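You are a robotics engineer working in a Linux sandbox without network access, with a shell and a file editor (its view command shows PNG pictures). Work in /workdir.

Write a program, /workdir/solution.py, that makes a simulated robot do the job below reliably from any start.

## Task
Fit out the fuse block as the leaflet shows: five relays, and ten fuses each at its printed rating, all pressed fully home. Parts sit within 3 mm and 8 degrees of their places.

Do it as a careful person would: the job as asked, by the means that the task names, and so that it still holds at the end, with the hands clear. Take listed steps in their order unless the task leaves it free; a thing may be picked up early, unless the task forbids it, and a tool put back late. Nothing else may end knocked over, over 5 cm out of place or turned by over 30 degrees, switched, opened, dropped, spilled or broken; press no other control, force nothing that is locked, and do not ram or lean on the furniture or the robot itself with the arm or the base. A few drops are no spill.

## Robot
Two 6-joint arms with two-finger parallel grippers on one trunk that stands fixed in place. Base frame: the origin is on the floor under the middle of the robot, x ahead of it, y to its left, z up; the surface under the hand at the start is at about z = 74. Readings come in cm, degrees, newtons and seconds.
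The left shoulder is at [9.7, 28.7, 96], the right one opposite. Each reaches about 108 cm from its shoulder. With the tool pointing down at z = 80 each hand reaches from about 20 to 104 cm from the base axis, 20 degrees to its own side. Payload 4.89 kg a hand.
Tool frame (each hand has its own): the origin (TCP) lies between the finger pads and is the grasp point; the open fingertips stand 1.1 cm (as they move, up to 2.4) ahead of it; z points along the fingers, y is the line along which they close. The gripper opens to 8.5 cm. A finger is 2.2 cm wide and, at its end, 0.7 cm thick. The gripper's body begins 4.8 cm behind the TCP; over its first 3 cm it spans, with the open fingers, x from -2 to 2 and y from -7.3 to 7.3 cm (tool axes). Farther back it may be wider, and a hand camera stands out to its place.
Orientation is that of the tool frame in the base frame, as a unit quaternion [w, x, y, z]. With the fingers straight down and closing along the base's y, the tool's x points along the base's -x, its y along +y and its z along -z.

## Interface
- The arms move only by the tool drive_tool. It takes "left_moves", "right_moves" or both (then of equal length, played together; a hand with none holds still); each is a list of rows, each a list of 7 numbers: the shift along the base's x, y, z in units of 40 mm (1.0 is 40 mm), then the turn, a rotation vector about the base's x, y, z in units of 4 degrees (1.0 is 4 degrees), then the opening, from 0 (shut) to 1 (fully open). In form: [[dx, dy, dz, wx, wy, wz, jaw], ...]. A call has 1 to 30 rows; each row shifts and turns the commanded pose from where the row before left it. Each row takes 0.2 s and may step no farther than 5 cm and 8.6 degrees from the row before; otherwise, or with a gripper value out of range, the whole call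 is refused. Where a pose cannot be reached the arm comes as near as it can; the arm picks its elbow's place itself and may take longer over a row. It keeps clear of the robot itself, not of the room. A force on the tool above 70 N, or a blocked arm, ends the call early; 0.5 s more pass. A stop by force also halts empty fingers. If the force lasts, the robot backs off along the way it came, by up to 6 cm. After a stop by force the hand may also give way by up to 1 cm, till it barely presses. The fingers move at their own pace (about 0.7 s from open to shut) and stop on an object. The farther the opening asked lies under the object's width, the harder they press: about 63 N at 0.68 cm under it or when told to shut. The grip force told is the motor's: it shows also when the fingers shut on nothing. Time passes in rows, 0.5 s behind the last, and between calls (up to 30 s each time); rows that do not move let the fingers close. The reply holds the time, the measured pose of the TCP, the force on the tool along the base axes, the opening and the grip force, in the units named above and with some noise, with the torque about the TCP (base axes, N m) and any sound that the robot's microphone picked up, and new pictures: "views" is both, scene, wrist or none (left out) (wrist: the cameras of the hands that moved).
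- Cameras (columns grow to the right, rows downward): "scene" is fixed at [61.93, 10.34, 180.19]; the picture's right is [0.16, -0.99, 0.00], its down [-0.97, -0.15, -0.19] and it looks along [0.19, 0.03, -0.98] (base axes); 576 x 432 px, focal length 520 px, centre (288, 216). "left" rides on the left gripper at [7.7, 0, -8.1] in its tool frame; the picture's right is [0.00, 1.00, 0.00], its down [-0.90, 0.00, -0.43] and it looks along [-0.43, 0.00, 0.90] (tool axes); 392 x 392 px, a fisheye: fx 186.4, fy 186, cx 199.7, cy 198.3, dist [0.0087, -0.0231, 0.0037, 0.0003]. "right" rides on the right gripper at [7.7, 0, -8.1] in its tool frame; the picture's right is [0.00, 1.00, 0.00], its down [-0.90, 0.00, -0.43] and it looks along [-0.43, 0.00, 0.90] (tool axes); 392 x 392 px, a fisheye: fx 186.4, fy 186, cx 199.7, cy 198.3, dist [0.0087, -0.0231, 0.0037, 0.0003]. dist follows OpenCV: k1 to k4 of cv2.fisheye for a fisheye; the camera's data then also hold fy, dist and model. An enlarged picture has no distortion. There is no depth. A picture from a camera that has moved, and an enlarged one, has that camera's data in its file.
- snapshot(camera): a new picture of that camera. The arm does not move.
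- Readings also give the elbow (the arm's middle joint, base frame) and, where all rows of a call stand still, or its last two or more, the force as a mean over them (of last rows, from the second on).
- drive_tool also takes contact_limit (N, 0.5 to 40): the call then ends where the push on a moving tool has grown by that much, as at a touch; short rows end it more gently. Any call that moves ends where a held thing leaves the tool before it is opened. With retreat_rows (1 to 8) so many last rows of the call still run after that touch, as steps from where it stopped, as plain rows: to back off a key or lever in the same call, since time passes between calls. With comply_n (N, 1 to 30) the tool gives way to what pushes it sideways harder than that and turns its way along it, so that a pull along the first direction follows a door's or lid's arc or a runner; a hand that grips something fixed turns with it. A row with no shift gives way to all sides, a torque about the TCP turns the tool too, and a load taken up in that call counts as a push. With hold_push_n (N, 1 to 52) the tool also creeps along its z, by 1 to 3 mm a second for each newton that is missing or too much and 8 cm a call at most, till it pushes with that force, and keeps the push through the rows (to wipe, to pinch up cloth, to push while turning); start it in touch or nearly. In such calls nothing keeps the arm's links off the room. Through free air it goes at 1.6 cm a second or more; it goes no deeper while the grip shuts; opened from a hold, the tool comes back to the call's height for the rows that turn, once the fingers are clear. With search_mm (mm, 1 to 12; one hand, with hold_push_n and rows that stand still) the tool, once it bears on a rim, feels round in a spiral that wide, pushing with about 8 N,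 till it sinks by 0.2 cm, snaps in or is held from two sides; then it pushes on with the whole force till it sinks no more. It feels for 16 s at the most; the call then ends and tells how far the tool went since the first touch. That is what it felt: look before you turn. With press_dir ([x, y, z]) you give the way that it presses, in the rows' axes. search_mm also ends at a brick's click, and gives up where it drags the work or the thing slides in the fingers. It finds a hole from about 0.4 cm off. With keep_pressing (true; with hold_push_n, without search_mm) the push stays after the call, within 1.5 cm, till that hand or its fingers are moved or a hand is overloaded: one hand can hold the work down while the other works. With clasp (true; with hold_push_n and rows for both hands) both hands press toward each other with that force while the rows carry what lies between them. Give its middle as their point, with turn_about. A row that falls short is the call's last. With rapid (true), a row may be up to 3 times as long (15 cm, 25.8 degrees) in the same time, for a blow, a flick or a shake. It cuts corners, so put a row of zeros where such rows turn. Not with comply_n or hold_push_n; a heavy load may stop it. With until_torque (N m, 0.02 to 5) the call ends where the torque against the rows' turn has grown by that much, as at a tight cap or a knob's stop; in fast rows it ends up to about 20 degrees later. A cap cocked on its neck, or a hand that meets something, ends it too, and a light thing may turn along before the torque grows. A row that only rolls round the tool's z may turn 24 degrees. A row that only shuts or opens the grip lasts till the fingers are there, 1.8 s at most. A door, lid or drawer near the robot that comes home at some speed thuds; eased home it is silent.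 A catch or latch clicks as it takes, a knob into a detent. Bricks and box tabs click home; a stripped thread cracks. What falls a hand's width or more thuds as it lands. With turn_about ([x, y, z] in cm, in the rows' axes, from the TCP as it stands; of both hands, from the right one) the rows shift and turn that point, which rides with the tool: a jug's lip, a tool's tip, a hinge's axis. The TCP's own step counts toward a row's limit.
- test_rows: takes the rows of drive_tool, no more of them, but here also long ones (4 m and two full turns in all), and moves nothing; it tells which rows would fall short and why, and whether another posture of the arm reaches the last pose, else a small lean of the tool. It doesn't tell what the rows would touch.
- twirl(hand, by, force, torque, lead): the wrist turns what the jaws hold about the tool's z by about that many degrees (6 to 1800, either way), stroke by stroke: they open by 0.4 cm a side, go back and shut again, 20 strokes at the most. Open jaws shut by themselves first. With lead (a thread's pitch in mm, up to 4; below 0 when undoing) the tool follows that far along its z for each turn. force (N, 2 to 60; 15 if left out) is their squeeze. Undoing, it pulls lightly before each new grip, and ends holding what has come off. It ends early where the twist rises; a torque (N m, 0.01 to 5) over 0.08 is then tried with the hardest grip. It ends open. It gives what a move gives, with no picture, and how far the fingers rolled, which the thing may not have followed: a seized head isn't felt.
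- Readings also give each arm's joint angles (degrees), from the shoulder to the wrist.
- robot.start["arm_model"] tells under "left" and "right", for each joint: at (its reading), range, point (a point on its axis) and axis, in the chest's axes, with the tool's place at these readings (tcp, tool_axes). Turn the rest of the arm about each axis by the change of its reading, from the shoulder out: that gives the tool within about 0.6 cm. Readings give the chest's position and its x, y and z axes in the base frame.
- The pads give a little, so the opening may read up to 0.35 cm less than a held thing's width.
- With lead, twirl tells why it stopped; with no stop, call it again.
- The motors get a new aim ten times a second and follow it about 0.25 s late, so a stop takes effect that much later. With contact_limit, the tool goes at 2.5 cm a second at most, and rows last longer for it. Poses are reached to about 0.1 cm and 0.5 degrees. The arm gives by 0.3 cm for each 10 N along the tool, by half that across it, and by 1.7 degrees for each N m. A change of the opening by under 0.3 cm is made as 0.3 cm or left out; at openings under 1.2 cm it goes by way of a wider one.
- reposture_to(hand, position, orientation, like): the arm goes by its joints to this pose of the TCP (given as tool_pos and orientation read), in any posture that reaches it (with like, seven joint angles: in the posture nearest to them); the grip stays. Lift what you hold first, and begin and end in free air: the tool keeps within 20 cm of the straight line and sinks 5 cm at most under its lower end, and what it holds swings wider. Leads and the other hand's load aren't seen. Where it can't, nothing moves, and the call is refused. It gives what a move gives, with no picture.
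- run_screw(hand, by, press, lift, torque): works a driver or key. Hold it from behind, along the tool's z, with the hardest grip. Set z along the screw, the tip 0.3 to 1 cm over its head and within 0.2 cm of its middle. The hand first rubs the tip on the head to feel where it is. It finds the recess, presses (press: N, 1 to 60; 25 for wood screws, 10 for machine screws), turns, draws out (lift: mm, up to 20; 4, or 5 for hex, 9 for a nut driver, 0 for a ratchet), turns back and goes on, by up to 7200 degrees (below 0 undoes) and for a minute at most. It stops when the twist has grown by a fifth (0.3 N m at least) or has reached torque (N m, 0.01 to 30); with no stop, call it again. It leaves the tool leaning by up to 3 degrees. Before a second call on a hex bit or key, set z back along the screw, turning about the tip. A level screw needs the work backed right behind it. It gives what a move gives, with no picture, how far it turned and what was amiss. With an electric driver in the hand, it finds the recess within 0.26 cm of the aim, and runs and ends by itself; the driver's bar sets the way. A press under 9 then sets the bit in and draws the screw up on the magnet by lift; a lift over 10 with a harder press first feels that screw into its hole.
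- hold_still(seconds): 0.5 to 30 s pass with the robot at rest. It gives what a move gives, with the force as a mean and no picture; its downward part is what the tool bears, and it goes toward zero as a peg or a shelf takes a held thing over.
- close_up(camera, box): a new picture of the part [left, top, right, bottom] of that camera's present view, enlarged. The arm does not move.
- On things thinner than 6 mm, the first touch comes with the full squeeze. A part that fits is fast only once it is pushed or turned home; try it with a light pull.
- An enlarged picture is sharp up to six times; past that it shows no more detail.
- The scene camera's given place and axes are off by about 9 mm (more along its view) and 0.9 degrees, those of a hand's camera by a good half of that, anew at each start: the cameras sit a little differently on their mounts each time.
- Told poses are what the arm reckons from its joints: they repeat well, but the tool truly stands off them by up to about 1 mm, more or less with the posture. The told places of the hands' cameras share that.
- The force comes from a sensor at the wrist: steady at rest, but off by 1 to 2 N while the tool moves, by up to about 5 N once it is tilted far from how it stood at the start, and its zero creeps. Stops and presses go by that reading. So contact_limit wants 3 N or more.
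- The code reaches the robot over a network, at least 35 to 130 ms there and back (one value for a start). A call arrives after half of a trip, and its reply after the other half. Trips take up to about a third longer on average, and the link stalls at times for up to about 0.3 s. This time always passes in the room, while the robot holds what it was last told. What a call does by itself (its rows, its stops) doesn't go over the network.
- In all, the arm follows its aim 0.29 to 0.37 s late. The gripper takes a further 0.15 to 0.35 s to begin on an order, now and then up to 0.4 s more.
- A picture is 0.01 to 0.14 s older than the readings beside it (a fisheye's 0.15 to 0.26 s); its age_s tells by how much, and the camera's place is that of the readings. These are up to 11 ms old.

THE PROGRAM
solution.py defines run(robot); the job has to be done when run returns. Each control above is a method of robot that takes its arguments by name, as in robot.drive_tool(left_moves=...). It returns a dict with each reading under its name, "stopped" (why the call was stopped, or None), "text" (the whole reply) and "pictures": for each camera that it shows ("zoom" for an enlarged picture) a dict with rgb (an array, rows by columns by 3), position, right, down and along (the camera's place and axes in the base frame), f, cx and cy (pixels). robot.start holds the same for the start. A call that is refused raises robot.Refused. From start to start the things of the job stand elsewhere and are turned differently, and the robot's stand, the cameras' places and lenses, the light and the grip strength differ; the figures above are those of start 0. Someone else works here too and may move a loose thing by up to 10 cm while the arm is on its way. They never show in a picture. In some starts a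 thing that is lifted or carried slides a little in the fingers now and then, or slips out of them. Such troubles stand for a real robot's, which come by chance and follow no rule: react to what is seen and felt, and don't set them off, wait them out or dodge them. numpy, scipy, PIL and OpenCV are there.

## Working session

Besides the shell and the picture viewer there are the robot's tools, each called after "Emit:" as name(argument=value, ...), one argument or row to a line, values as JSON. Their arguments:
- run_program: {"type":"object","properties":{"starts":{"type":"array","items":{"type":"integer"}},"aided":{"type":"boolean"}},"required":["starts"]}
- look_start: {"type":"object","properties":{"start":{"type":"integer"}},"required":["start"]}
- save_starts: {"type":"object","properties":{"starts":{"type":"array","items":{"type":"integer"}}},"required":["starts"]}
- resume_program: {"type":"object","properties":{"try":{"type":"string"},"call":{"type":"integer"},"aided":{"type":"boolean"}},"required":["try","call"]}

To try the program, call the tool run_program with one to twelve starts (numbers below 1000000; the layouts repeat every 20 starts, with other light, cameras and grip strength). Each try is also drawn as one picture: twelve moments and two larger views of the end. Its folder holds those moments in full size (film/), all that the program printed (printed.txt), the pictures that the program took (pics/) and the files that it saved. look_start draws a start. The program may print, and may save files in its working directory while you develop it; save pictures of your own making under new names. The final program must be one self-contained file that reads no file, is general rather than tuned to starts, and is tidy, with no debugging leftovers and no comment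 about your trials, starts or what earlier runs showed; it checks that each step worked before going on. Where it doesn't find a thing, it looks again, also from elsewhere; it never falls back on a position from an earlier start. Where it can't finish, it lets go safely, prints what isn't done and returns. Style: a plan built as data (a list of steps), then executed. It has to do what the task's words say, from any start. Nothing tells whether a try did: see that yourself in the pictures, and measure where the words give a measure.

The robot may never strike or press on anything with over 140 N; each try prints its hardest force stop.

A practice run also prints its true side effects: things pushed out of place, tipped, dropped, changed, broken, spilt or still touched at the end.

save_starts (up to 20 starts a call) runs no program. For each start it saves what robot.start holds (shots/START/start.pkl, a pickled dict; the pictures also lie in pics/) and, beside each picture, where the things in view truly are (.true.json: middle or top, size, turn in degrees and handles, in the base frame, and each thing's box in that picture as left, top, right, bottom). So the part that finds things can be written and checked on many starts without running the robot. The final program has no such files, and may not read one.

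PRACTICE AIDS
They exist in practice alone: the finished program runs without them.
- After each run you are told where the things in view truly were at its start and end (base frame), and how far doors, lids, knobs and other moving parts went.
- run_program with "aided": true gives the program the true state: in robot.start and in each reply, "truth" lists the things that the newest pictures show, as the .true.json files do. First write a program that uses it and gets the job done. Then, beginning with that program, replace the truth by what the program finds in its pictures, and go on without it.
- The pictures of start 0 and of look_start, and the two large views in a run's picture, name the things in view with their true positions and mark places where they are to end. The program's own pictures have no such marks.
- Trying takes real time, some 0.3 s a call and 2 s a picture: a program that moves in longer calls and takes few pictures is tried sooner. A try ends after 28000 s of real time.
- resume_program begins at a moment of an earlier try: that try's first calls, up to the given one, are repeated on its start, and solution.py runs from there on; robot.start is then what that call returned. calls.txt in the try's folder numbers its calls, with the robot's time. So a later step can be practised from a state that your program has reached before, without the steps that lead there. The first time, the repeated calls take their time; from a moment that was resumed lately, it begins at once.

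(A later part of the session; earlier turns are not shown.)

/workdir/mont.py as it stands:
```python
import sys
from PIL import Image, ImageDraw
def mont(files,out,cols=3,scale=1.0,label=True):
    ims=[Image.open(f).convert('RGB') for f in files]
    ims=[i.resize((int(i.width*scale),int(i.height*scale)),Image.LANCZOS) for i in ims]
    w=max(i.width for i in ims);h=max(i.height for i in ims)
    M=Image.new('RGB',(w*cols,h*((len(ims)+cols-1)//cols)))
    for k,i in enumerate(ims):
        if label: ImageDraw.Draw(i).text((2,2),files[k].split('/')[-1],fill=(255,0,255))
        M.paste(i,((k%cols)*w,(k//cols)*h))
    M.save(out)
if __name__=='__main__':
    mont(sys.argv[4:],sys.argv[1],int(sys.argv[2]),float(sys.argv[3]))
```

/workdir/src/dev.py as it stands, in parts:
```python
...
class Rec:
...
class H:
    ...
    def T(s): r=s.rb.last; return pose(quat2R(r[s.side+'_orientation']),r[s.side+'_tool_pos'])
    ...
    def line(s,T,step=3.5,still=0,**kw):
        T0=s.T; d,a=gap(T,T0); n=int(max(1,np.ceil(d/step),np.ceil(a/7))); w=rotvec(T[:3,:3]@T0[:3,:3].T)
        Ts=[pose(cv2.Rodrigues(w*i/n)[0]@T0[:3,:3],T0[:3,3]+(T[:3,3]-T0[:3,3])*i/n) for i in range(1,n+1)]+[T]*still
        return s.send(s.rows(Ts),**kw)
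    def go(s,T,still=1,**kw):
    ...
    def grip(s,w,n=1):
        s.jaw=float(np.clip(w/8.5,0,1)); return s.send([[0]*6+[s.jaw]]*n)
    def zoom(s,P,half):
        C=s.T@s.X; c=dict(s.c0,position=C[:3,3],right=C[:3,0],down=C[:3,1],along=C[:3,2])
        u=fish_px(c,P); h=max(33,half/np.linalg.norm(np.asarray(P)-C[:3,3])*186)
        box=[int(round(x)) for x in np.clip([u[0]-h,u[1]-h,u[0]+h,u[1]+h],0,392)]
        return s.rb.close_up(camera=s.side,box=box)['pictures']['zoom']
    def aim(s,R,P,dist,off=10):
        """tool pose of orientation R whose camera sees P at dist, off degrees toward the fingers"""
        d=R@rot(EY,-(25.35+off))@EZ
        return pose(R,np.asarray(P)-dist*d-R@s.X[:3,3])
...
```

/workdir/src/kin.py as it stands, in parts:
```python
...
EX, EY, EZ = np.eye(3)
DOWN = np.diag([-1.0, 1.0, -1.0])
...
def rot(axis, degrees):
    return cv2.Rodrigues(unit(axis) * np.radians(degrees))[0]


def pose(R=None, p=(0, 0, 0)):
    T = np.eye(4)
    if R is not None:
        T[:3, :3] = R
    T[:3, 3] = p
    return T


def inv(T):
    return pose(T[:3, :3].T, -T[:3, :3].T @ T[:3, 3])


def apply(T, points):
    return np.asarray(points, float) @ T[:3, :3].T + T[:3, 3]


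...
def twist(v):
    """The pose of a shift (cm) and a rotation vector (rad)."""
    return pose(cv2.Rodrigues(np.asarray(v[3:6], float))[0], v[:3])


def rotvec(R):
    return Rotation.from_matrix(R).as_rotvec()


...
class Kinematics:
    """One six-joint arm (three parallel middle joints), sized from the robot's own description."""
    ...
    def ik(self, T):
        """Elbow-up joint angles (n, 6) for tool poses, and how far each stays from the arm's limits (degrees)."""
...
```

View /workdir/v/a.png

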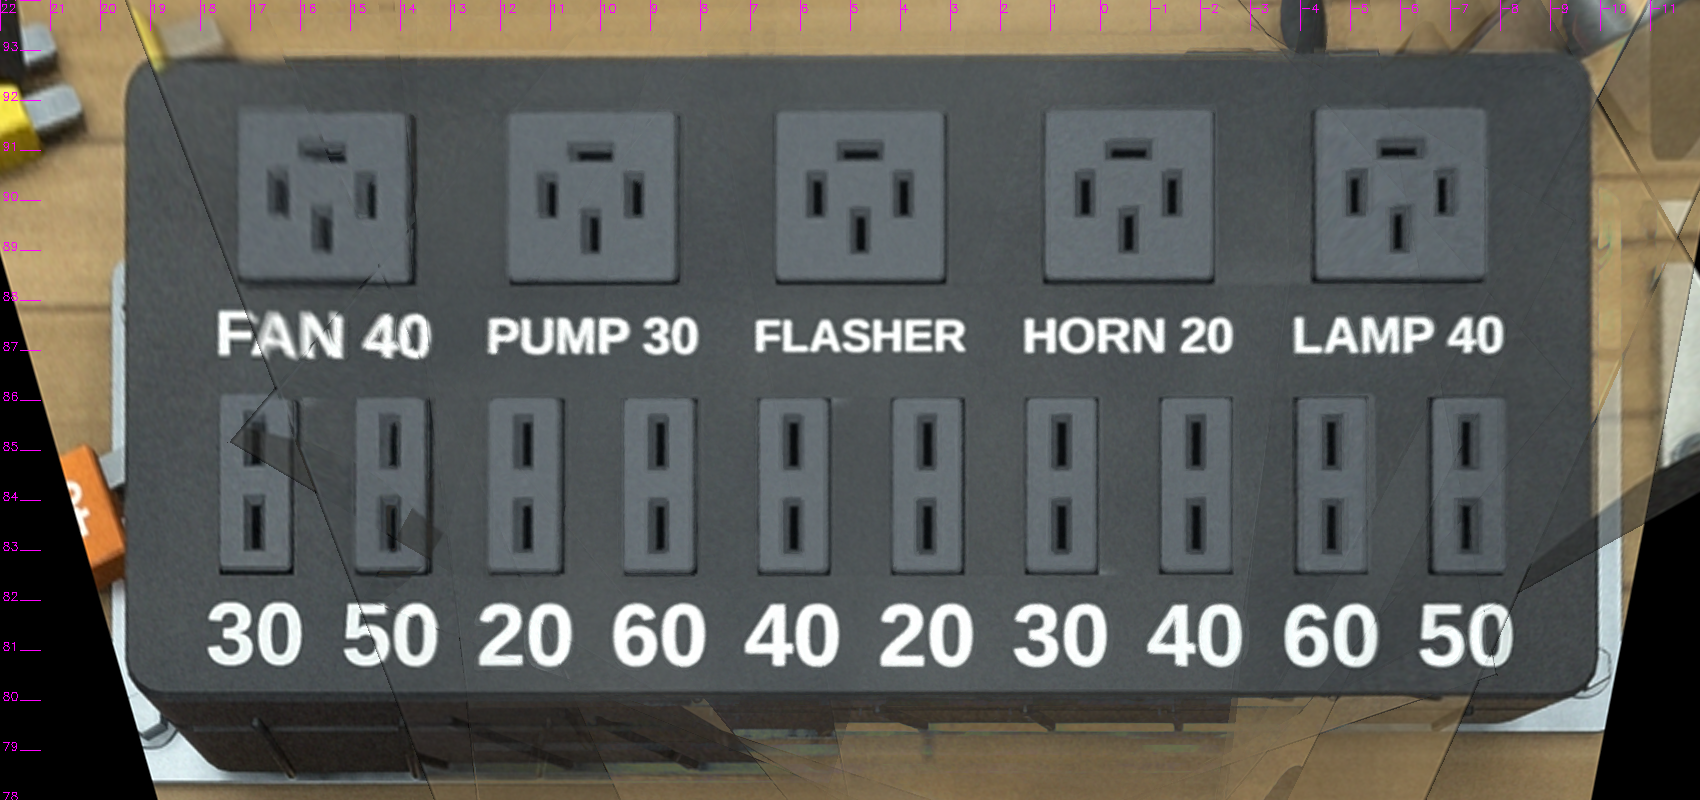

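```bash
cd /workdir; cat > src/fit0.py <<'EOF'
"""dev: parametric edge fit"""
from dev import *
class View:
    def __init__(s,c,side=None):
        R=np.c_[c['right'],c['down'],c['along']]; U,_,V=np.linalg.svd(R); s.told=pose(U@V,c['position']); s.C=s.told
        s.f,s.cx,s.cy=c['f'],c['cx'],c['cy']; s.rgb=c['rgb']; s.side=side
        s.img=cv2.GaussianBlur(c['rgb'].astype(np.float32),(0,0),0.7)
    def px(s,P,C=None):
        p=apply(inv(s.C if C is None else C),P); return np.stack([s.cx+s.f*p[...,0]/p[...,2],s.cy+s.f*p[...,1]/p[...,2]],-1)-0.5
    def at(s,u): 
        sh=u.shape[:-1]; u=u.reshape(sh[0],-1,2).astype(np.float32)
        return cv2.remap(s.img,u[...,0],u[...,1],cv2.INTER_LINEAR,borderMode=cv2.BORDER_REPLICATE).reshape(*sh,3)
    def ortho(s,z,x0,x1,y0,y1,res,T=np.eye(4)):
        xs=np.arange(x1,x0,-res); ys=np.arange(y1,y0,-res)
        u=s.px(apply(T,np.stack(np.broadcast_arrays(xs[:,None],ys[None,:],z),-1))).astype(np.float32)
        return cv2.remap(s.rgb,u[...,0],u[...,1],cv2.INTER_CUBIC)
def rect(cx,cy,z,hx,hy,n=(3,2),inset=.75):
    """pairs (point, point+tangent); inside is to the left"""
    out=[]
    for sg in (1,-1):
        for t in np.linspace(-1,1,n[0]+2)[1:-1]: p=np.array([cx+t*hx,cy-sg*hy,z]); out.append([p,p+sg*.01*EX])
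        for t in np.linspace(-1,1,n[1]+2)[1:-1]: p=np.array([cx+sg*hx,cy+t*hy,z]); out.append([p,p+sg*.01*EY])
    return out
def search(v,u,reach,sign):
    t=u[:,1]-u[:,0]; t/=np.linalg.norm(t,axis=1)[:,None]+1e-12; n=np.c_[-t[:,1],t[:,0]]
    s=np.arange(-reach-1,reach+1.01,.5)
    prof=sum(v.at(u[:,None,0]+s[None,:,None]*n[:,None]+k*t[:,None]) for k in (-1,0,1))/3
    d=prof[:,2:]-prof[:,:-2]; s=s[1:-1]
    g=np.linalg.norm(d,axis=2)/1.73 if sign is None else (d.mean(2)*np.reshape(sign,(-1,1)))
    peak=(g[:,1:-1]>=g[:,2:])&(g[:,1:-1]>g[:,:-2])&(g[:,1:-1]>1.5)
    sc=peak*np.sqrt(np.abs(g[:,1:-1]))*np.exp(-.5*(s[1:-1]/reach*1.5)**2)
    k=sc.argmax(1)+1; i=np.arange(len(k)); a,b,c=g[i,k-1],g[i,k],g[i,k+1]
    off=s[k]+.25*(a-c)/np.minimum(a-2*b+c,-1e-6)
    h,w=v.img.shape[:2]
    ok=(sc.max(1)>0)&(u[:,0].min(1)>reach+2)&(u[:,0,0]<w-reach-3)&(u[:,0,1]<h-reach-3)
    return n,np.einsum('ij,ij->i',n,u[:,0])+np.where(ok,off,0),ok
def fit(views,U,x0,sigma,reaches,sign=None,vis=None):
    """U(x)-> list of (n,2,2) pixel pairs"""
    x=np.array(x0,float); x0=x.copy(); sigma=np.array(sigma,float)
    for reach in reaches:
        u=U(x); S=[search(v,a,reach,sign) for v,a in zip(views,u)]
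        n=np.concatenate([s[0] for s in S]); d=np.concatenate([s[1] for s in S]); ok=np.concatenate([s[2] for s in S])
        if vis is not None: ok&=np.concatenate(vis(x))
        f=lambda x:np.einsum('ij,ij->i',n,np.concatenate(U(x))[:,0])-d
        r=f(x); J=np.stack([(f(x+1e-5*e)-r)/1e-5 for e in np.eye(len(x))],1); dx=np.zeros(len(x))
        for it in range(6):
            e=r+J@dx; w=ok/(1+(e/max(.4,reach/4))**2)**2/.5**2
            Hh=J.T@(w[:,None]*J)+np.diag(sigma**-2); dx=-np.linalg.solve(Hh,J.T@(w*r)+(x-x0)/sigma**2)
        x=x+dx
    e=f(x); return x,np.sqrt(np.diag(np.linalg.inv(Hh))),e,ok
def zooms(run):
    start,log=pickle.load(open(f'/workdir/runs/{run}/log.pkl','rb'))
    return start,[View(r['pictures']['zoom'],kw['camera']) for n,kw,r in log if n=='close_up']
def draw(v,u,scale=2,col=(255,0,255),im=None):
    im=cv2.resize(v.rgb,None,fx=scale,fy=scale,interpolation=cv2.INTER_CUBIC) if im is None else im
    for p in u.reshape(-1,2):
        if np.abs(p).max()<2000: cv2.circle(im,tuple(int(round(((a+.5)*scale-.5)*16)) for a in p),12,col,-1,cv2.LINE_AA,4)
    return im
def save(ims,name,cols=3):
    h=max(i.shape[0] for i in ims);w=max(i.shape[1] for i in ims)
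    M=np.zeros((h*((len(ims)+cols-1)//cols),w*cols,3),np.uint8)
    for k,i in enumerate(ims): M[k//cols*h:k//cols*h+i.shape[0],k%cols*w:k%cols*w+i.shape[1]]=i if i.ndim==3 else i[...,None]
    cv2.imwrite('/workdir/v/'+name+'.png',M[...,::-1])
EOF
cat > t.py <<'EOF'
import sys; sys.path.insert(0,'src')
from fit0 import *
start,V=zooms('003_start0'); x,C=pickle.load(open('v/ba0.pkl','rb'))
def block(g):
    fp,rp,rx,fb,fl,rl,w,rs,rf,rb=g; out=[]
    for i in range(10):
        for s in (1,-1): out+=rect(-2.2+s*fb,(4.5-i)*fp,0,fl,w,(4,1))
    for i in range(5):
        y=(2-i)*rp
        out+=rect(rx,y+rs,0,rl,w,(3,1))+rect(rx,y-rs,0,rl,w,(3,1))+rect(rx-rf,y,0,rl,w,(3,1))+rect(rx+rb,y,0,w,rl,(1,3))
    return np.array(out)
g0=np.array([2.69,5.38,3.58,.83,.55,.46,.21,.86,.73,.88])
TB=pose(None,[86.5,4.8,77.65])
P=block(g0)
Rel=[]
for v,c in zip(V,C):
    c=inv(TB)@c
    piv=lambda x:twist(x)@c
    x,sd,e,ok=fit([v],lambda x:[v.px(P,piv(x))],np.zeros(6),[.3,.3,.3,.02,.02,.02],[4,3,2,2,1.5],sign=1)
    Rel.append(piv(x)); print(v.side,ok.sum(),np.median(np.abs(e[ok])).round(2),x[:3],np.degrees(x[3:]),sd[:3])
pickle.dump(Rel,open('v/rel.pkl','wb'))
save([draw(V[i],V[i].px(P[:,0],Rel[i]),1.5) for i in (0,2,6,8,11,13)],'a')
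EOF
time python3 t.py
```

```text
right 200 0.13 [ 0.016  0.001 -0.17 ] [ 0.33  -0.178  0.05 ] [0.008 0.003 0.013]
right 159 0.12 [ 0.214  0.023 -0.107] [-0.385 -0.574 -0.131] [0.013 0.003 0.012]
right 272 0.14 [-0.031 -0.049 -0.052] [ 0.428 -0.208  0.051] [0.005 0.003 0.008]
right 256 0.12 [ 0.014 -0.005 -0.189] [-0.037 -0.136  0.008] [0.007 0.003 0.011]
right 259 0.14 [-0.001 -0.023 -0.114] [ 0.474 -0.166 -0.108] [0.005 0.005 0.011]
right 209 0.52 [ 0.037 -0.074 -0.338] [-1.593  0.27  -0.321] [0.007 0.009 0.026]
right 268 0.12 [-0.029 -0.023 -0.101] [ 0.288 -0.409 -0.035] [0.01  0.005 0.011]
right 163 0.31 [-0.298  0.002  0.157] [ 0.798 -0.765  0.276] [0.02  0.008 0.015]
right 178 0.17 [ 0.227  0.013 -0.095] [ 0.122 -0.222  0.094] [0.015 0.003 0.007]
right 251 0.14 [ 0.004 -0.001 -0.146] [ 0.578  0.106 -0.013] [0.004 0.002 0.008]
right 214 0.11 [-0.11   0.008  0.068] [ 0.041 -0.056  0.005] [0.008 0.002 0.012]
left 220 0.2 [-0.005  0.004 -0.15 ] [-0.581 -0.178 -0.279] [0.007 0.003 0.01 ]
left 187 0.21 [-0.018  0.003 -0.114] [-1.11  -0.115 -0.456] [0.009 0.003 0.014]
left 207 0.14 [ 0.024  0.005 -0.187] [-0.311 -0.568 -0.084] [0.009 0.003 0.01 ]
left 283 0.17 [-0.004  0.011 -0.146] [-0.748  0.519 -0.501] [0.005 0.003 0.008]
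left 230 0.16 [-0.037 -0.004 -0.09 ] [-0.242 -0.866 -0.378] [0.01  0.004 0.016]
left 220 0.5 [ 0.008 -0.041 -0.165] [-1.765  0.535 -0.379] [0.006 0.009 0.017]
left 235 0.2 [-0.014 -0.023 -0.088] [ 0.533 -0.792 -0.132] [0.007 0.007 0.022]
left 237 0.12 [ 0.038 -0.024 -0.186] [-0.944 -0.667 -0.36 ] [0.011 0.006 0.012]
left 262 0.12 [-0.088 -0.053 -0.043] [-0.302 -0.31  -0.274] [0.011 0.005 0.009]
left 177 0.28 [ 0.273 -0.002 -0.105] [-0.562 -0.318 -0.445] [0.015 0.003 0.008]
left 262 0.23 [ 0.004  0.01  -0.125] [ 0.447  0.489 -0.068] [0.004 0.003 0.009]
left 212 0.15 [-0.06   0.004 -0.048] [-0.588 -0.212 -0.209] [0.008 0.002 0.014]
real	0m0.751s
user	0m0.886s
sys	0m0.064s
```

```bash
cd /workdir; cat >> t.py <<'EOF'
from scipy.optimize import least_squares
def vec(T): return np.r_[T[:3,3],rotvec(T[:3,:3])]
good=[i for i in range(len(V)) if i not in (5,7,16,20)]
def f(x): return np.array([vec(inv(TB@twist(x[12:18]))@V[i].told@twist(x[:6] if V[i].side=='left' else x[6:12])@inv(Rel[i])) for i in range(len(V))])
r=least_squares(lambda x:(f(x)[good]/[.03,.03,.03,.002,.002,.002]).ravel(),np.zeros(18),loss='soft_l1'); x=r.x
print('---')
for k in (0,6,12): print(x[k:k+3],np.degrees(x[k+3:k+6]))
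# joint edge fit with the geometry
def U(y): 
    P=apply(TB@twist(y[12:18]),block(y[18:])); return [v.px(P,v.told@twist(y[:6] if v.side=='left' else y[6:12])) for v in V]
y,sd,e,ok=fit(V,U,np.r_[x,g0],[.5]*3+[.02]*3+[.5]*3+[.02]*3+[.5]*3+[.02]*3+[.1]*10,[4,3,2,2,1.5],sign=1)
for k in (0,6,12): print(y[k:k+3],np.degrees(y[k+3:k+6]))
print(y[18:],np.median(np.abs(e[ok])))
P=block(y[18:]); TBB=TB@twist(y[12:18])
for v in V:
    c=inv(TBB)@v.told@twist(y[:6] if v.side=='left' else y[6:12])
    x,sd,e,ok=fit([v],lambda x:[v.px(P,twist(x)@c)],np.zeros(6),[.3,.3,.3,.02,.02,.02],[4,3,2,2,1.5],sign=1)
    print(v.side,ok.sum(),np.median(np.abs(e[ok])).round(2),x[:3],np.degrees(x[3:]))
pickle.dump((y,TBB),open('v/cal0.pkl','wb'))
EOF
time python3 t.py | sed -n '/---/,$p'
```

```text
---
[ 0.739  0.145 -0.251] [-0.412  0.175 -0.512]
[ 0.12  -0.177 -0.189] [ 0.223  0.082 -0.171]
[-0.138  0.234  0.663] [0.04  0.072 0.167]
[0.766 0.179 0.071] [-0.56   0.047 -0.472]
[ 0.097 -0.168  0.112] [ 0.046  0.084 -0.083]
[-0.084  0.22   0.72 ] [0.035 0.181 0.089]
[2.648 5.3   3.502 0.826 0.549 0.466 0.199 0.854 0.717 0.856] 0.39129645400635127
right 137 0.15 [-0.067 -0.014  0.017] [0.044 0.913 0.072]
right 136 0.17 [-0.174  0.047  0.206] [-0.218  0.744 -0.107]
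right 186 0.16 [-0.103  0.017  0.074] [-0.09   0.56   0.097]
right 258 0.1 [-0.035 -0.008 -0.015] [ 0.03   0.216 -0.054]
right 176 0.16 [-0.027 -0.009  0.02 ] [0.067 0.273 0.081]
right 240 0.1 [ 0.037 -0.021 -0.042] [-0.015  0.014 -0.067]
right 268 0.14 [-0.078  0.005 -0.007] [0.004 0.201 0.095]
right 265 0.15 [-0.048  0.045  0.047] [-0.033  0.182 -0.161]
right 223 0.23 [-0.03  -0.001  0.015] [ 0.028  0.16  -0.056]
right 163 0.07 [-0.026 -0.011  0.124] [-0.07  -0.094 -0.014]
right 214 0.17 [-0.077 -0.004  0.199] [-0.009  0.042 -0.062]
left 227 0.14 [-0.039  0.004 -0.02 ] [ 0.086 -0.018  0.031]
left 120 0.15 [-0.099  0.061  0.084] [-0.141  0.699 -0.116]
left 159 0.27 [-0.131 -0.033  0.185] [-0.073  0.649 -0.015]
left 182 0.15 [-0.035 -0.01   0.081] [ 0.061  0.304 -0.145]
left 232 0.09 [ 0.027  0.008 -0.034] [-0.031  0.064  0.058]
left 166 0.14 [0.079 0.021 0.074] [-0.114 -0.049 -0.087]
left 235 0.12 [ 0.18  -0.029  0.056] [-0.097 -0.118 -0.016]
left 243 0.12 [-0.015  0.008  0.028] [ 0.001 -0.113 -0.106]
left 264 0.13 [-0.058  0.002 -0.02 ] [0.072 0.254 0.139]
left 214 0.22 [0.002 0.038 0.013] [0.123 0.05  0.065]
left 166 0.08 [0.125 0.035 0.187] [ 0.015 -0.33  -0.05 ]
left 214 0.13 [-0.096  0.039  0.161] [ 0.02  -0.139  0.053]
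real	0m2.229s
user	0m2.926s
sys	0m0.044s
```

```bash
cd /workdir; cat > t2.py <<'EOF'
import sys; sys.path.insert(0,'src')
from fit0 import *
from scipy.optimize import least_squares
start,V=zooms('003_start0'); Rel=pickle.load(open('v/rel.pkl','rb'))
def block(g):
    fp,rp,rx,fb,fl,rl,w,rs,rf,rb=g; out=[]
    for i in range(10):
        for s in (1,-1): out+=rect(-2.2+s*fb,(4.5-i)*fp,0,fl,w,(4,1))
    for i in range(5):
        y=(2-i)*rp
        out+=rect(rx,y+rs,0,rl,w,(3,1))+rect(rx,y-rs,0,rl,w,(3,1))+rect(rx-rf,y,0,rl,w,(3,1))+rect(rx+rb,y,0,w,rl,(1,3))
    return np.array(out)
g=np.array([2.69,5.38,3.58,.83,.55,.46,.21,.86,.73,.88]); TB=pose(None,[86.5,4.8,77.65])
P=block(g)
for i,v in enumerate(V):
    best=None
    for t in range(12):
        c=twist(np.random.randn(6)*[.1,.1,.3,.02,.02,.005]*(t>0))@Rel[i]
        x,sd,e,ok=fit([v],lambda x:[v.px(P,twist(x)@c)],np.zeros(6),[1,1,1,.1,.1,.1],[6,5,4,3,2,2,1.5,1.5],sign=1)
        sc=(ok&(np.abs(e)<.4)).sum()
        if best is None or sc>best[0]: best=sc,twist(x)@c
    Rel[i]=best[1]
n=len(V)
def U(y):
    P=block(y[:10]); return [v.px(P,twist(y[10+6*i:16+6*i])@Rel[i]) for i,v in enumerate(V)]
y,sd,e,ok=fit(V,U,np.r_[g,np.zeros(6*n)],[1e-4]+[.1]*9+[1,1,1,.1,.1,.1]*n,[2,1.5,1.5],sign=1)
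print(y[:10],np.median(np.abs(e[ok])))
Rel=[twist(y[10+6*i:16+6*i])@Rel[i] for i in range(n)]
def vec(T): return np.r_[T[:3,3],rotvec(T[:3,:3])]
def f(x): return np.array([vec(inv(TB@twist(x[12:18]))@V[i].told@twist(x[:6] if V[i].side=='left' else x[6:12])@inv(pose(Rel[i][:3,:3],Rel[i][:3,3]*(1+x[18])))) for i in range(len(V))])
r=least_squares(lambda x:(f(x)/[.03,.03,.03,.002,.002,.002]).ravel(),np.zeros(19),loss='soft_l1'); x=r.x
for k in (0,6,12): print(x[k:k+3],np.degrees(x[k+3:k+6]))
print(x[18],y[:10]*(1+x[18])); F=f(x); print(np.c_[F[:,:3],np.degrees(F[:,3:])])
EOF
time python3 t2.py
```

```text
[2.69  5.379 3.592 0.837 0.556 0.468 0.204 0.869 0.726 0.867] 0.11614093825753002
[0.722 0.132 0.499] [-0.51   0.137 -0.384]
[ 0.132 -0.174  0.538] [ 0.174  0.032 -0.045]
[-0.165  0.219  0.72 ] [0.084 0.147 0.057]
-0.0363739184945725 [2.592 5.184 3.462 0.807 0.536 0.451 0.196 0.838 0.7   0.835]
[[-0.004  0.001  0.088  0.033 -0.098  0.02 ]
 [ 0.038  0.003 -0.106  0.139 -0.068 -0.029]
 [ 0.038  0.002  0.045 -0.101 -0.106 -0.043]
 [ 0.046  0.006  0.009 -0.027 -0.121  0.025]
 [ 0.037  0.018  0.067 -0.107 -0.086 -0.043]
 [ 0.025  0.017  0.051  0.062 -0.049  0.072]
 [ 0.044  0.006  0.003 -0.065 -0.035 -0.048]
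 [ 0.016 -0.021 -0.071 -0.009 -0.053  0.073]
 [ 0.008  0.016 -0.052 -0.091 -0.036  0.016]
 [ 0.077  0.015  0.052 -0.018 -0.042 -0.035]
 [-0.069  0.013 -0.012 -0.088  0.055  0.026]
 [ 0.003  0.005  0.016 -0.008  0.006 -0.034]
 [ 0.013 -0.026  0.003  0.069 -0.005  0.003]
 [-0.021 -0.003 -0.047 -0.032  0.123 -0.034]
 [-0.005  0.004  0.014  0.008  0.016  0.069]
 [-0.042  0.007  0.016  0.055  0.052 -0.035]
 [-0.037 -0.039 -0.008  0.007  0.155  0.017]
 [-0.138  0.021 -0.062  0.046  0.18   0.001]
 [-0.02   0.004 -0.045  0.061  0.16   0.099]
 [ 0.021  0.    -0.003  0.001 -0.157 -0.077]
 [-0.029 -0.03  -0.055 -0.035 -0.014  0.01 ]
 [-0.07  -0.059 -0.001  0.025  0.211  0.022]
 [-0.042 -0.013  0.028  0.066  0.141 -0.049]]
real	0m6.042s
user	0m6.608s
sys	0m0.060s
```

```bash
cd /workdir; cat >> t2.py <<'EOF'
print('---')
g=np.array([2.6,5.2,3.475,.81,.538,.452,.197,.84,.70,.838]); sc=2.6/2.69
def block(g):
    fp,rp,rx,fb,fl,rl,w,rs,rf,rb=g; out=[]
    for i in range(10):
        for s in (1,-1): out+=rect(-2.2+s*fb,(4.5-i)*fp,0,fl,w,(4,1))
    for i in range(5):
        y=(2-i)*rp
        out+=rect(rx,y+rs,0,rl,w,(3,1))+rect(rx,y-rs,0,rl,w,(3,1))+rect(rx-rf,y,0,rl,w,(3,1))+rect(rx+rb,y,0,w,rl,(1,3))
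    return np.array(out)
g[2]=5.792*sc-2.2
P=block(g)
Rel=[pose(None,[-2.2*(1-sc),0,0])@pose(R[:3,:3],R[:3,3]*sc) for R in Rel]
for i,v in enumerate(V):
    c=Rel[i]; x_,sd,e,ok=fit([v],lambda x:[v.px(P,twist(x)@c)],np.zeros(6),[1,1,1,.1,.1,.1],[2,1.5,1.5],sign=1); Rel[i]=twist(x_)@c
K={s:Kinematics(start,s) for s in ('left','right')}
X=pose(np.c_[[0,1,0],[-.9037,0,-.4282],[-.4282,0,.9037]],[7.69,-.08,-8.29])
Q=[K[v.side].ik(v.told@inv(X))[0][0] for v in V]
pickle.dump((Rel,g),open('v/rel.pkl','wb'))
for side in ('left','right'):
  I=[i for i in range(n) if V[i].side==side]
  for model in (0,1):
    def err(x):
        out=[]
        for i in I:
            Tq=K[side].fk([Q[i],Q[i]+model*x[12:18]]); C=Tq[1]@inv(Tq[0])@V[i].told@twist(x[:6])
            E=inv(pose(rot(EZ,x[9]),x[6:9]+[86.4,5,78.4]))@C@inv(Rel[i]); out.append(vec(E))
        return np.array(out)
    r=least_squares(lambda x:np.r_[(err(x)/[.015,.015,.03,.001,.001,.0006]).ravel(),x[12:]/.1],np.zeros(18)); x=r.x
    sd=np.sqrt(np.diag(np.linalg.pinv(r.jac.T@r.jac)))
    print(side,model,x[:3],np.degrees(x[3:6]),x[6:10],x[12:],'sd',sd[:3],sd[6:9]); F=err(x); print(np.c_[F[:,:3],np.degrees(F[:,3:])].std(0))
    if model: print(np.c_[F[:,:3],np.degrees(F[:,3:])])
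EOF
time python3 t2.py | sed -n '/---/,$p'
```

```text
---
left 0 [0.706 0.062 0.441] [-0.583  0.117 -0.425] [-0.036 -0.009 -0.068  0.079] [0. 0. 0. 0. 0. 0.] sd [0.011 0.011 0.018] [0.007 0.005 0.02 ]
[0.022 0.022 0.031 0.061 0.134 0.058]
left 1 [0.711 0.1   0.481] [-0.448  0.104 -0.276] [ 0.123 -0.088  0.104 -0.059] [ 0.    -0.049 -0.105  0.128 -0.051 -0.   ] sd [0.017 0.012 0.02 ] [0.07  0.141 0.07 ]
[0.019 0.023 0.024 0.051 0.067 0.042]
[[ 0.01   0.009  0.012 -0.047 -0.037 -0.035]
 [ 0.013 -0.029  0.007  0.069 -0.071  0.003]
 [ 0.001  0.011 -0.039 -0.051  0.096 -0.023]
 [-0.006  0.039  0.011  0.035 -0.073  0.07 ]
 [ 0.005 -0.015  0.035 -0.009 -0.01  -0.053]
 [ 0.     0.019  0.008  0.058  0.02   0.025]
 [-0.057  0.012 -0.03  -0.036  0.077 -0.023]
 [ 0.004  0.011 -0.005  0.105  0.039  0.082]
 [ 0.026  0.015 -0.028 -0.052 -0.115 -0.03 ]
 [ 0.006 -0.036 -0.021 -0.019 -0.038  0.013]
 [ 0.004 -0.001  0.042  0.041  0.026  0.021]
 [-0.005 -0.035  0.009  0.033  0.098 -0.049]]
right 0 [ 0.144 -0.169  0.445] [ 0.104  0.031 -0.132] [0.032 0.038 0.015 0.131] [0. 0. 0. 0. 0. 0.] sd [0.011 0.011 0.018] [0.007 0.005 0.02 ]
[0.025 0.014 0.057 0.067 0.062 0.046]
right 1 [ 0.144 -0.17   0.479] [ 0.143  0.029 -0.061] [ 0.084 -0.003 -0.052  0.056] [ 0.     0.014  0.048  0.108  0.087 -0.   ] sd [0.017 0.012 0.02 ] [0.085 0.141 0.074]
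[0.021 0.012 0.05  0.067 0.046 0.05 ]
[[-0.023  0.015  0.067  0.036 -0.067  0.037]
 [ 0.015 -0.019 -0.093  0.15  -0.026 -0.043]
 [ 0.018  0.014  0.024 -0.063 -0.061 -0.029]
 [ 0.033 -0.008  0.002 -0.035 -0.062  0.019]
 [-0.012  0.021  0.055 -0.052 -0.016 -0.039]
 [-0.002 -0.009  0.045  0.055  0.043  0.059]
 [ 0.014 -0.009 -0.013 -0.059  0.017 -0.074]
 [ 0.006 -0.009 -0.057  0.013 -0.007  0.088]
 [-0.029  0.002 -0.029 -0.069  0.012 -0.018]
 [ 0.015  0.001  0.044  0.034  0.044 -0.047]
 [-0.035  0.003 -0.046 -0.071  0.082  0.046]]/workdir/t2.py:63: RuntimeWarning: invalid value encountered in sqrt
  sd=np.sqrt(np.diag(np.linalg.pinv(r.jac.T@r.jac)))

real	0m7.755s
user	0m8.287s
sys	0m0.080s
```

```bash
cd /workdir
cat > solution.py <<'EOF'
import sys; sys.path.insert(0,'/workdir/src')
from dev import *
def run(robot):
    rb=Rec(robot); L=H(rb,'left'); R=H(rb,'right')
    def view(h,P,yaw,tx,ty,dist,half,off=0):
        T=h.aim(rot(EY,ty)@rot(EX,tx)@rot(EZ,yaw)@DOWN,P,dist,off)
        if h.K.ik(T)[1][0]<5: print('skip',P,yaw,tx,ty); return
        h.go(T,still=3); h.zoom(P,half)
    F=[77.4,37.7,74.4]
    view(L,F,0,0,25,16,2.5); view(L,F,0,0,-15,18,2.5); view(L,F,90,0,0,16,2.5); view(L,F,-90,-15,0,18,2.5)
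    Hd=[86.5,34.2,75.7]
    view(L,Hd,0,0,15,20,9); L.zoom([84,31,75.7],3); view(L,Hd,0,0,-25,24,10);L.zoom([84,36,76.5],3); view(L,Hd,-90,-20,0,24,9);L.zoom([84,40.7,76.5],3)
    view(L,[104,0,85],-30,0,-30,42,26)
    L.go(pose(DOWN,[60,45,100]))
    G=[73.7,-1.4,75.4]
    view(R,G,0,0,25,18,2.5); view(R,G,0,0,-15,19,2.5); view(R,G,45,0,-10,19,2.5); view(R,G,-55,0,0,19,2.5)
    Fl=[96.3,-11.6,75.5]
    view(R,Fl,0,0,-10,24,2.5); view(R,Fl,45,0,-25,24,2.5); view(R,Fl,120,0,-25,22,2.5)
    Tr=[86.5,-24.2,75.7]
    view(R,Tr,0,0,15,20,9); R.zoom([84,-19.2,75.7],3); view(R,Tr,0,0,-25,24,10); R.zoom([84,-24.2,77],3)
    view(R,[104,0,85],0,0,-30,42,26)
    view(R,[86.4,5,77],0,0,-25,40,19)
    R.go(pose(DOWN,[55,-35,100]))
    # gripper seen from the other hand
    for yaw,w in ((0,8.5),(90,8.5),(90,3.0),(90,0.9),(180-15,0.9)):
        L.go(pose(rot(EZ,yaw)@DOWN,[55,15,88])); L.grip(w)
        T=R.aim(rot(EX,60)@rot(EZ,90)@DOWN,[55,15,95],38,-8)
        if yaw==0: print(T,R.K.ik(T)); R.go(T,still=3)
        R.zoom([55,15,97],13); R.zoom([55,15,90],6); rb.snapshot(camera='left')
        print(rb.last['left_width'])
    rb.save()
EOF
```

```text
(no output)
```

Emit:
run_program(
  starts=[0],
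)

```text
start 0: the program crashed; ended at 89 s after 64 calls; force stops 0; side effects: none; picture: runs/004_start0/film.png
truly, at the start (base frame, cm): green fuse middle [101.3, 37.6, 74.4], turned -3.0 degrees; red fuse middle [84.0, 35.5, 76.2], turned -90.0 degrees; yellow fuse middle [96.8, 24.1, 74.4], turned -67.0 degrees; blue fuse middle [72.3, 29.4, 74.4], turned -61.0 degrees; orange fuse middle [89.0, 40.7, 76.2], turned -90.0 degrees; yellow fuse middle [84.0, 38.1, 76.2], turned -90.0 degrees; green fuse middle [77.4, 37.7, 74.4], turned -79.0 degrees; orange fuse middle [86.3, 21.5, 74.7], turned 90.0 degrees; blue fuse middle [89.0, 32.9, 76.2], turned -90.0 degrees; red fuse middle [89.0, 38.1, 76.2], turned -90.0 degrees; black relay middle [96.1, -20.4, 75.4], turned 59.0 degrees; blue relay middle [84.0, -29.2, 76.5], turned -90.0 degrees; round flasher relay middle [96.3, -11.6, 75.5], turned -145.0 degrees; grey relay middle [73.7, -1.4, 75.4], turned -145.0 degrees; black relay middle [84.0, -24.2, 76.5], turned -90.0 degrees; purple fuse middle [84.0, 40.7, 76.2], turned -90.0 degrees
truly, at the end (base frame, cm): green fuse middle [101.3, 37.6, 74.4], turned -3.0 degrees; red fuse middle [84.0, 35.5, 76.2], turned -90.0 degrees; yellow fuse middle [96.8, 24.1, 74.4], turned -67.0 degrees; blue fuse middle [72.3, 29.4, 74.4], turned -61.0 degrees; orange fuse middle [89.0, 40.7, 76.2], turned -90.0 degrees; yellow fuse middle [84.0, 38.1, 76.2], turned -90.0 degrees; green fuse middle [77.4, 37.7, 74.4], turned -79.0 degrees; orange fuse middle [86.3, 21.5, 74.7], turned 90.0 degrees; blue fuse middle [89.0, 32.9, 76.2], turned -90.0 degrees; red fuse middle [89.0, 38.1, 76.2], turned -90.0 degrees; black relay middle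 [96.1, -20.4, 75.4], turned 59.0 degrees; blue relay middle [84.0, -29.2, 76.5], turned -90.0 degrees; round flasher relay middle [96.3, -11.6, 75.5], turned -145.0 degrees; grey relay middle [73.7, -1.4, 75.4], turned -145.0 degrees; black relay middle [84.0, -24.2, 76.5], turned -90.0 degrees; brown fuse middle [84.0, 27.7, 76.2], turned -90.0 degrees
skip [73.7, -1.4, 75.4] 0 0 25
[[ -0.     -1.      0.     54.92 ]
 [ -0.5     0.      0.866 -11.053]
 [ -0.866   0.     -0.5   105.837]
 [  0.      0.      0.      1.   ]] (array([[ -4.029,   5.389, 113.882, 112.332,  30.244, -98.019]]), array([15.244]))
8.53
8.53
3.05
0.89
Traceback (most recent call last):
  File "solution.py", line 26, in run
    L.go(pose(rot(EZ,yaw)@DOWN,[55,15,88])); L.grip(w)
    ~~~~^^^^^^^^^^^^^^^^^^^^^^^^^^^^^^^^^^^
  File "/workdir/src/dev.py", line 47, in go
    q1,room=s.K.ik(T); assert room[0]>1,(q1,room)
                              ^^^^^^^^^
AssertionError: (array([[ 14.998,  18.422, 109.551, 127.973,  90.   , 179.998]]), array([-4.998]))
```

```bash
cd /workdir; cat >> src/fit0.py <<'EOF'
import json,glob
CAL={'left':twist(np.r_[.706,.062,.441,np.radians([-.583,.117,-.425])]),'right':twist(np.r_[.144,-.169,.445,np.radians([.104,.031,-.132])])}
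def load(run,n,side=None):
    f=glob.glob(f'/workdir/runs/{run}*/pics/{n:03d}_*.png')[0]
    c=json.load(open(f[:-3]+'json')); c['rgb']=cv2.imread(f)[...,::-1].copy(); v=View(c,side)
    if side: v.C=v.told@CAL[side]
    return v
EOF
ls runs/004_start0/pics/ | grep png | tr '\n' ' '; python3 mont.py v/a.png 5 0.95 $(ls runs/004_start0/pics/*zoom.png | head -24)
```

```text
000_left.png 000_right.png 000_scene.png 002_zoom.png 005_zoom.png 007_zoom.png 010_zoom.png 012_zoom.png 013_zoom.png 016_zoom.png 017_zoom.png 019_zoom.png 020_zoom.png 023_zoom.png 027_zoom.png 029_zoom.png 032_zoom.png 034_zoom.png 037_zoom.png 039_zoom.png 042_zoom.png 043_zoom.png 045_zoom.png 046_zoom.png 049_zoom.png 051_zoom.png 058_zoom.png 059_zoom.png 060_left.png 063_zoom.png 064_zoom.png 065_left.png 069_zoom.png 070_zoom.png 071_left.png 074_zoom.png 075_zoom.png 076_left.png 
```

View /workdir/v/a.png

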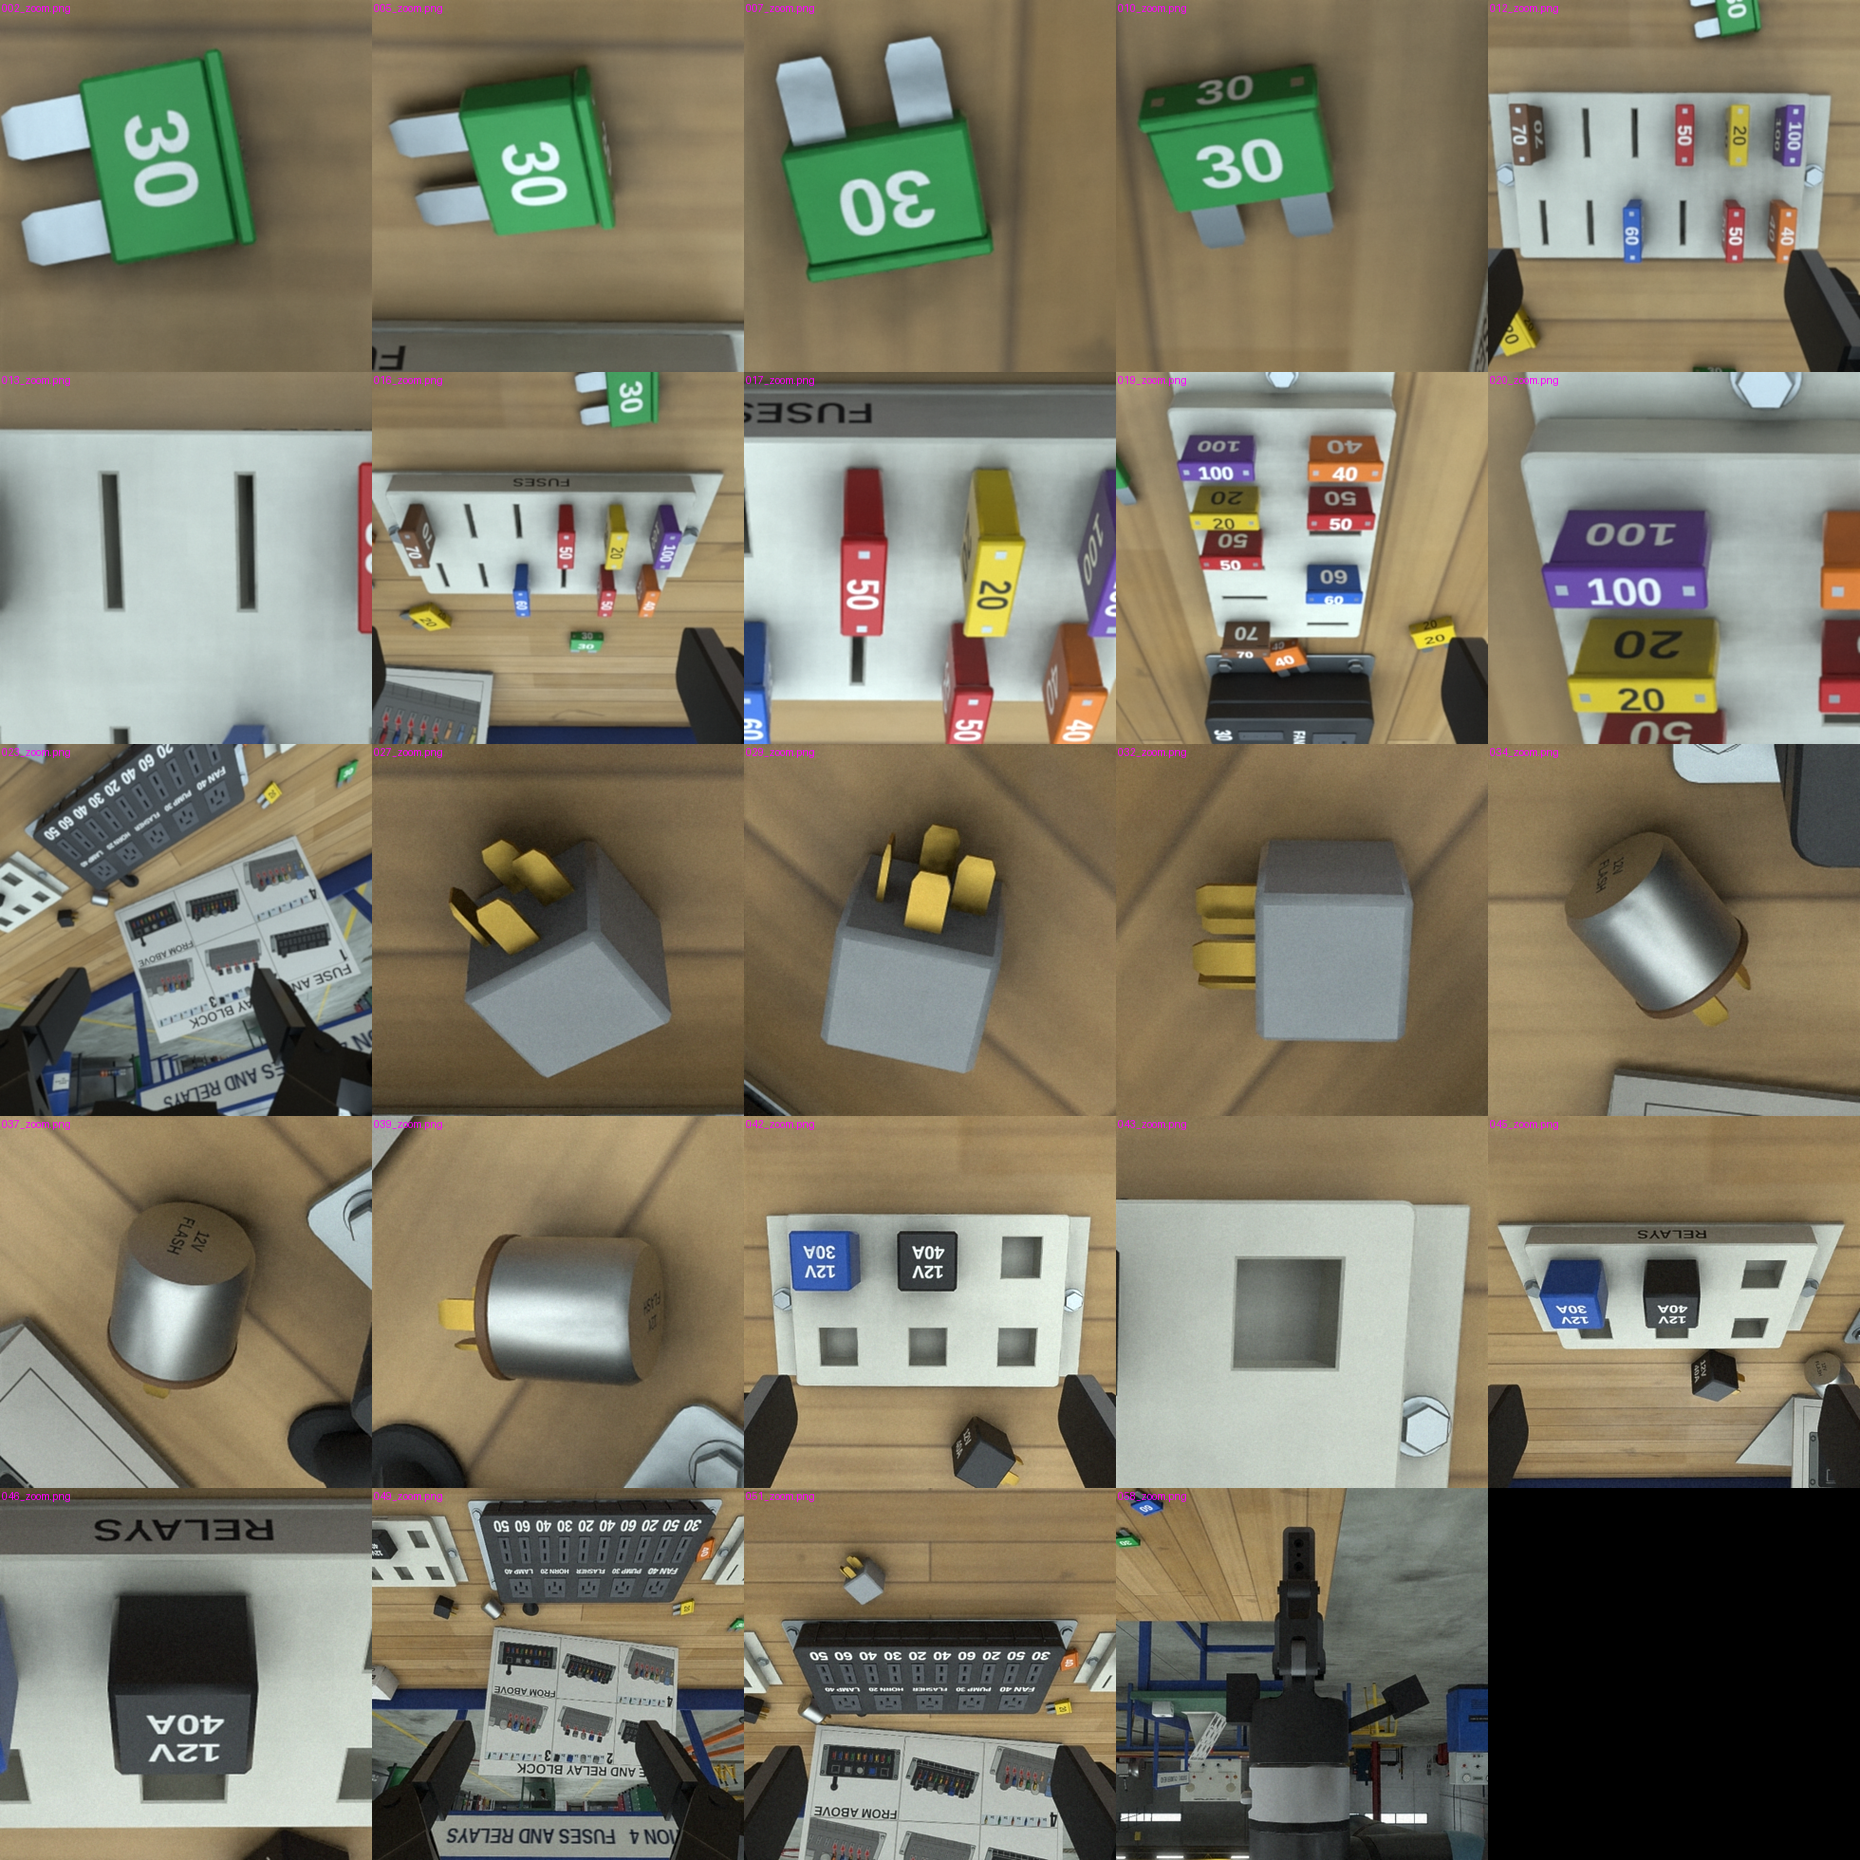

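```bash
cd /workdir; cat > t.py <<'EOF'
import sys; sys.path.insert(0,'src')
from fit0 import *
ims=[]
for n,yaw in ((58,0),(63,90),(69,90),(74,90)):
    v=load('004',n,'right'); T=pose(rot(EZ,yaw)@DOWN,[55,15,88])
    # plane: rows = tool z, cols = tool x (yaw 0) or y
    res=.04; a=np.arange(-11,11,res); z=np.arange(-22,4,res)
    P=np.zeros((len(z),len(a),3)); P[...,2]=z[:,None]; P[...,0 if yaw==0 else 1]=a[None]
    u=v.px(apply(T,P)).astype(np.float32); im=cv2.remap(v.rgb,u[...,0],u[...,1],cv2.INTER_CUBIC)
    v2=load('004',n+1,'right'); u=v2.px(apply(T,P)).astype(np.float32); im2=cv2.remap(v2.rgb,u[...,0],u[...,1],cv2.INTER_CUBIC)
    m=(u.min(-1)>1)&(u.max(-1)<390); im[m]=im2[m]
    im=(255*(im/255.)**.5).astype(np.uint8)
    g=im.copy()
    for k in range(-10,11,2): cv2.line(g,(int((k+11)/res),0),(int((k+11)/res),999),(255,0,255)); cv2.putText(im,str(k),(int((k+11)/res),10),0,.4,(255,255,0))
    for k in range(-22,4,2): cv2.line(g,(0,int((k+22)/res)),(999,int((k+22)/res)),(255,0,255)); cv2.putText(im,str(k),(0,int((k+22)/res)),0,.4,(255,255,0))
    ims.append(cv2.addWeighted(im,.8,g,.2,0)); print(v.C[:3,3])
save([ims[0],ims[1],ims[2]],'a',3)
EOF
python3 t.py
```

```text
[ 54.906 -21.64  103.166]
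[ 54.906 -21.64  103.166]
[ 54.906 -21.64  103.166]
[ 54.906 -21.64  103.166]
```

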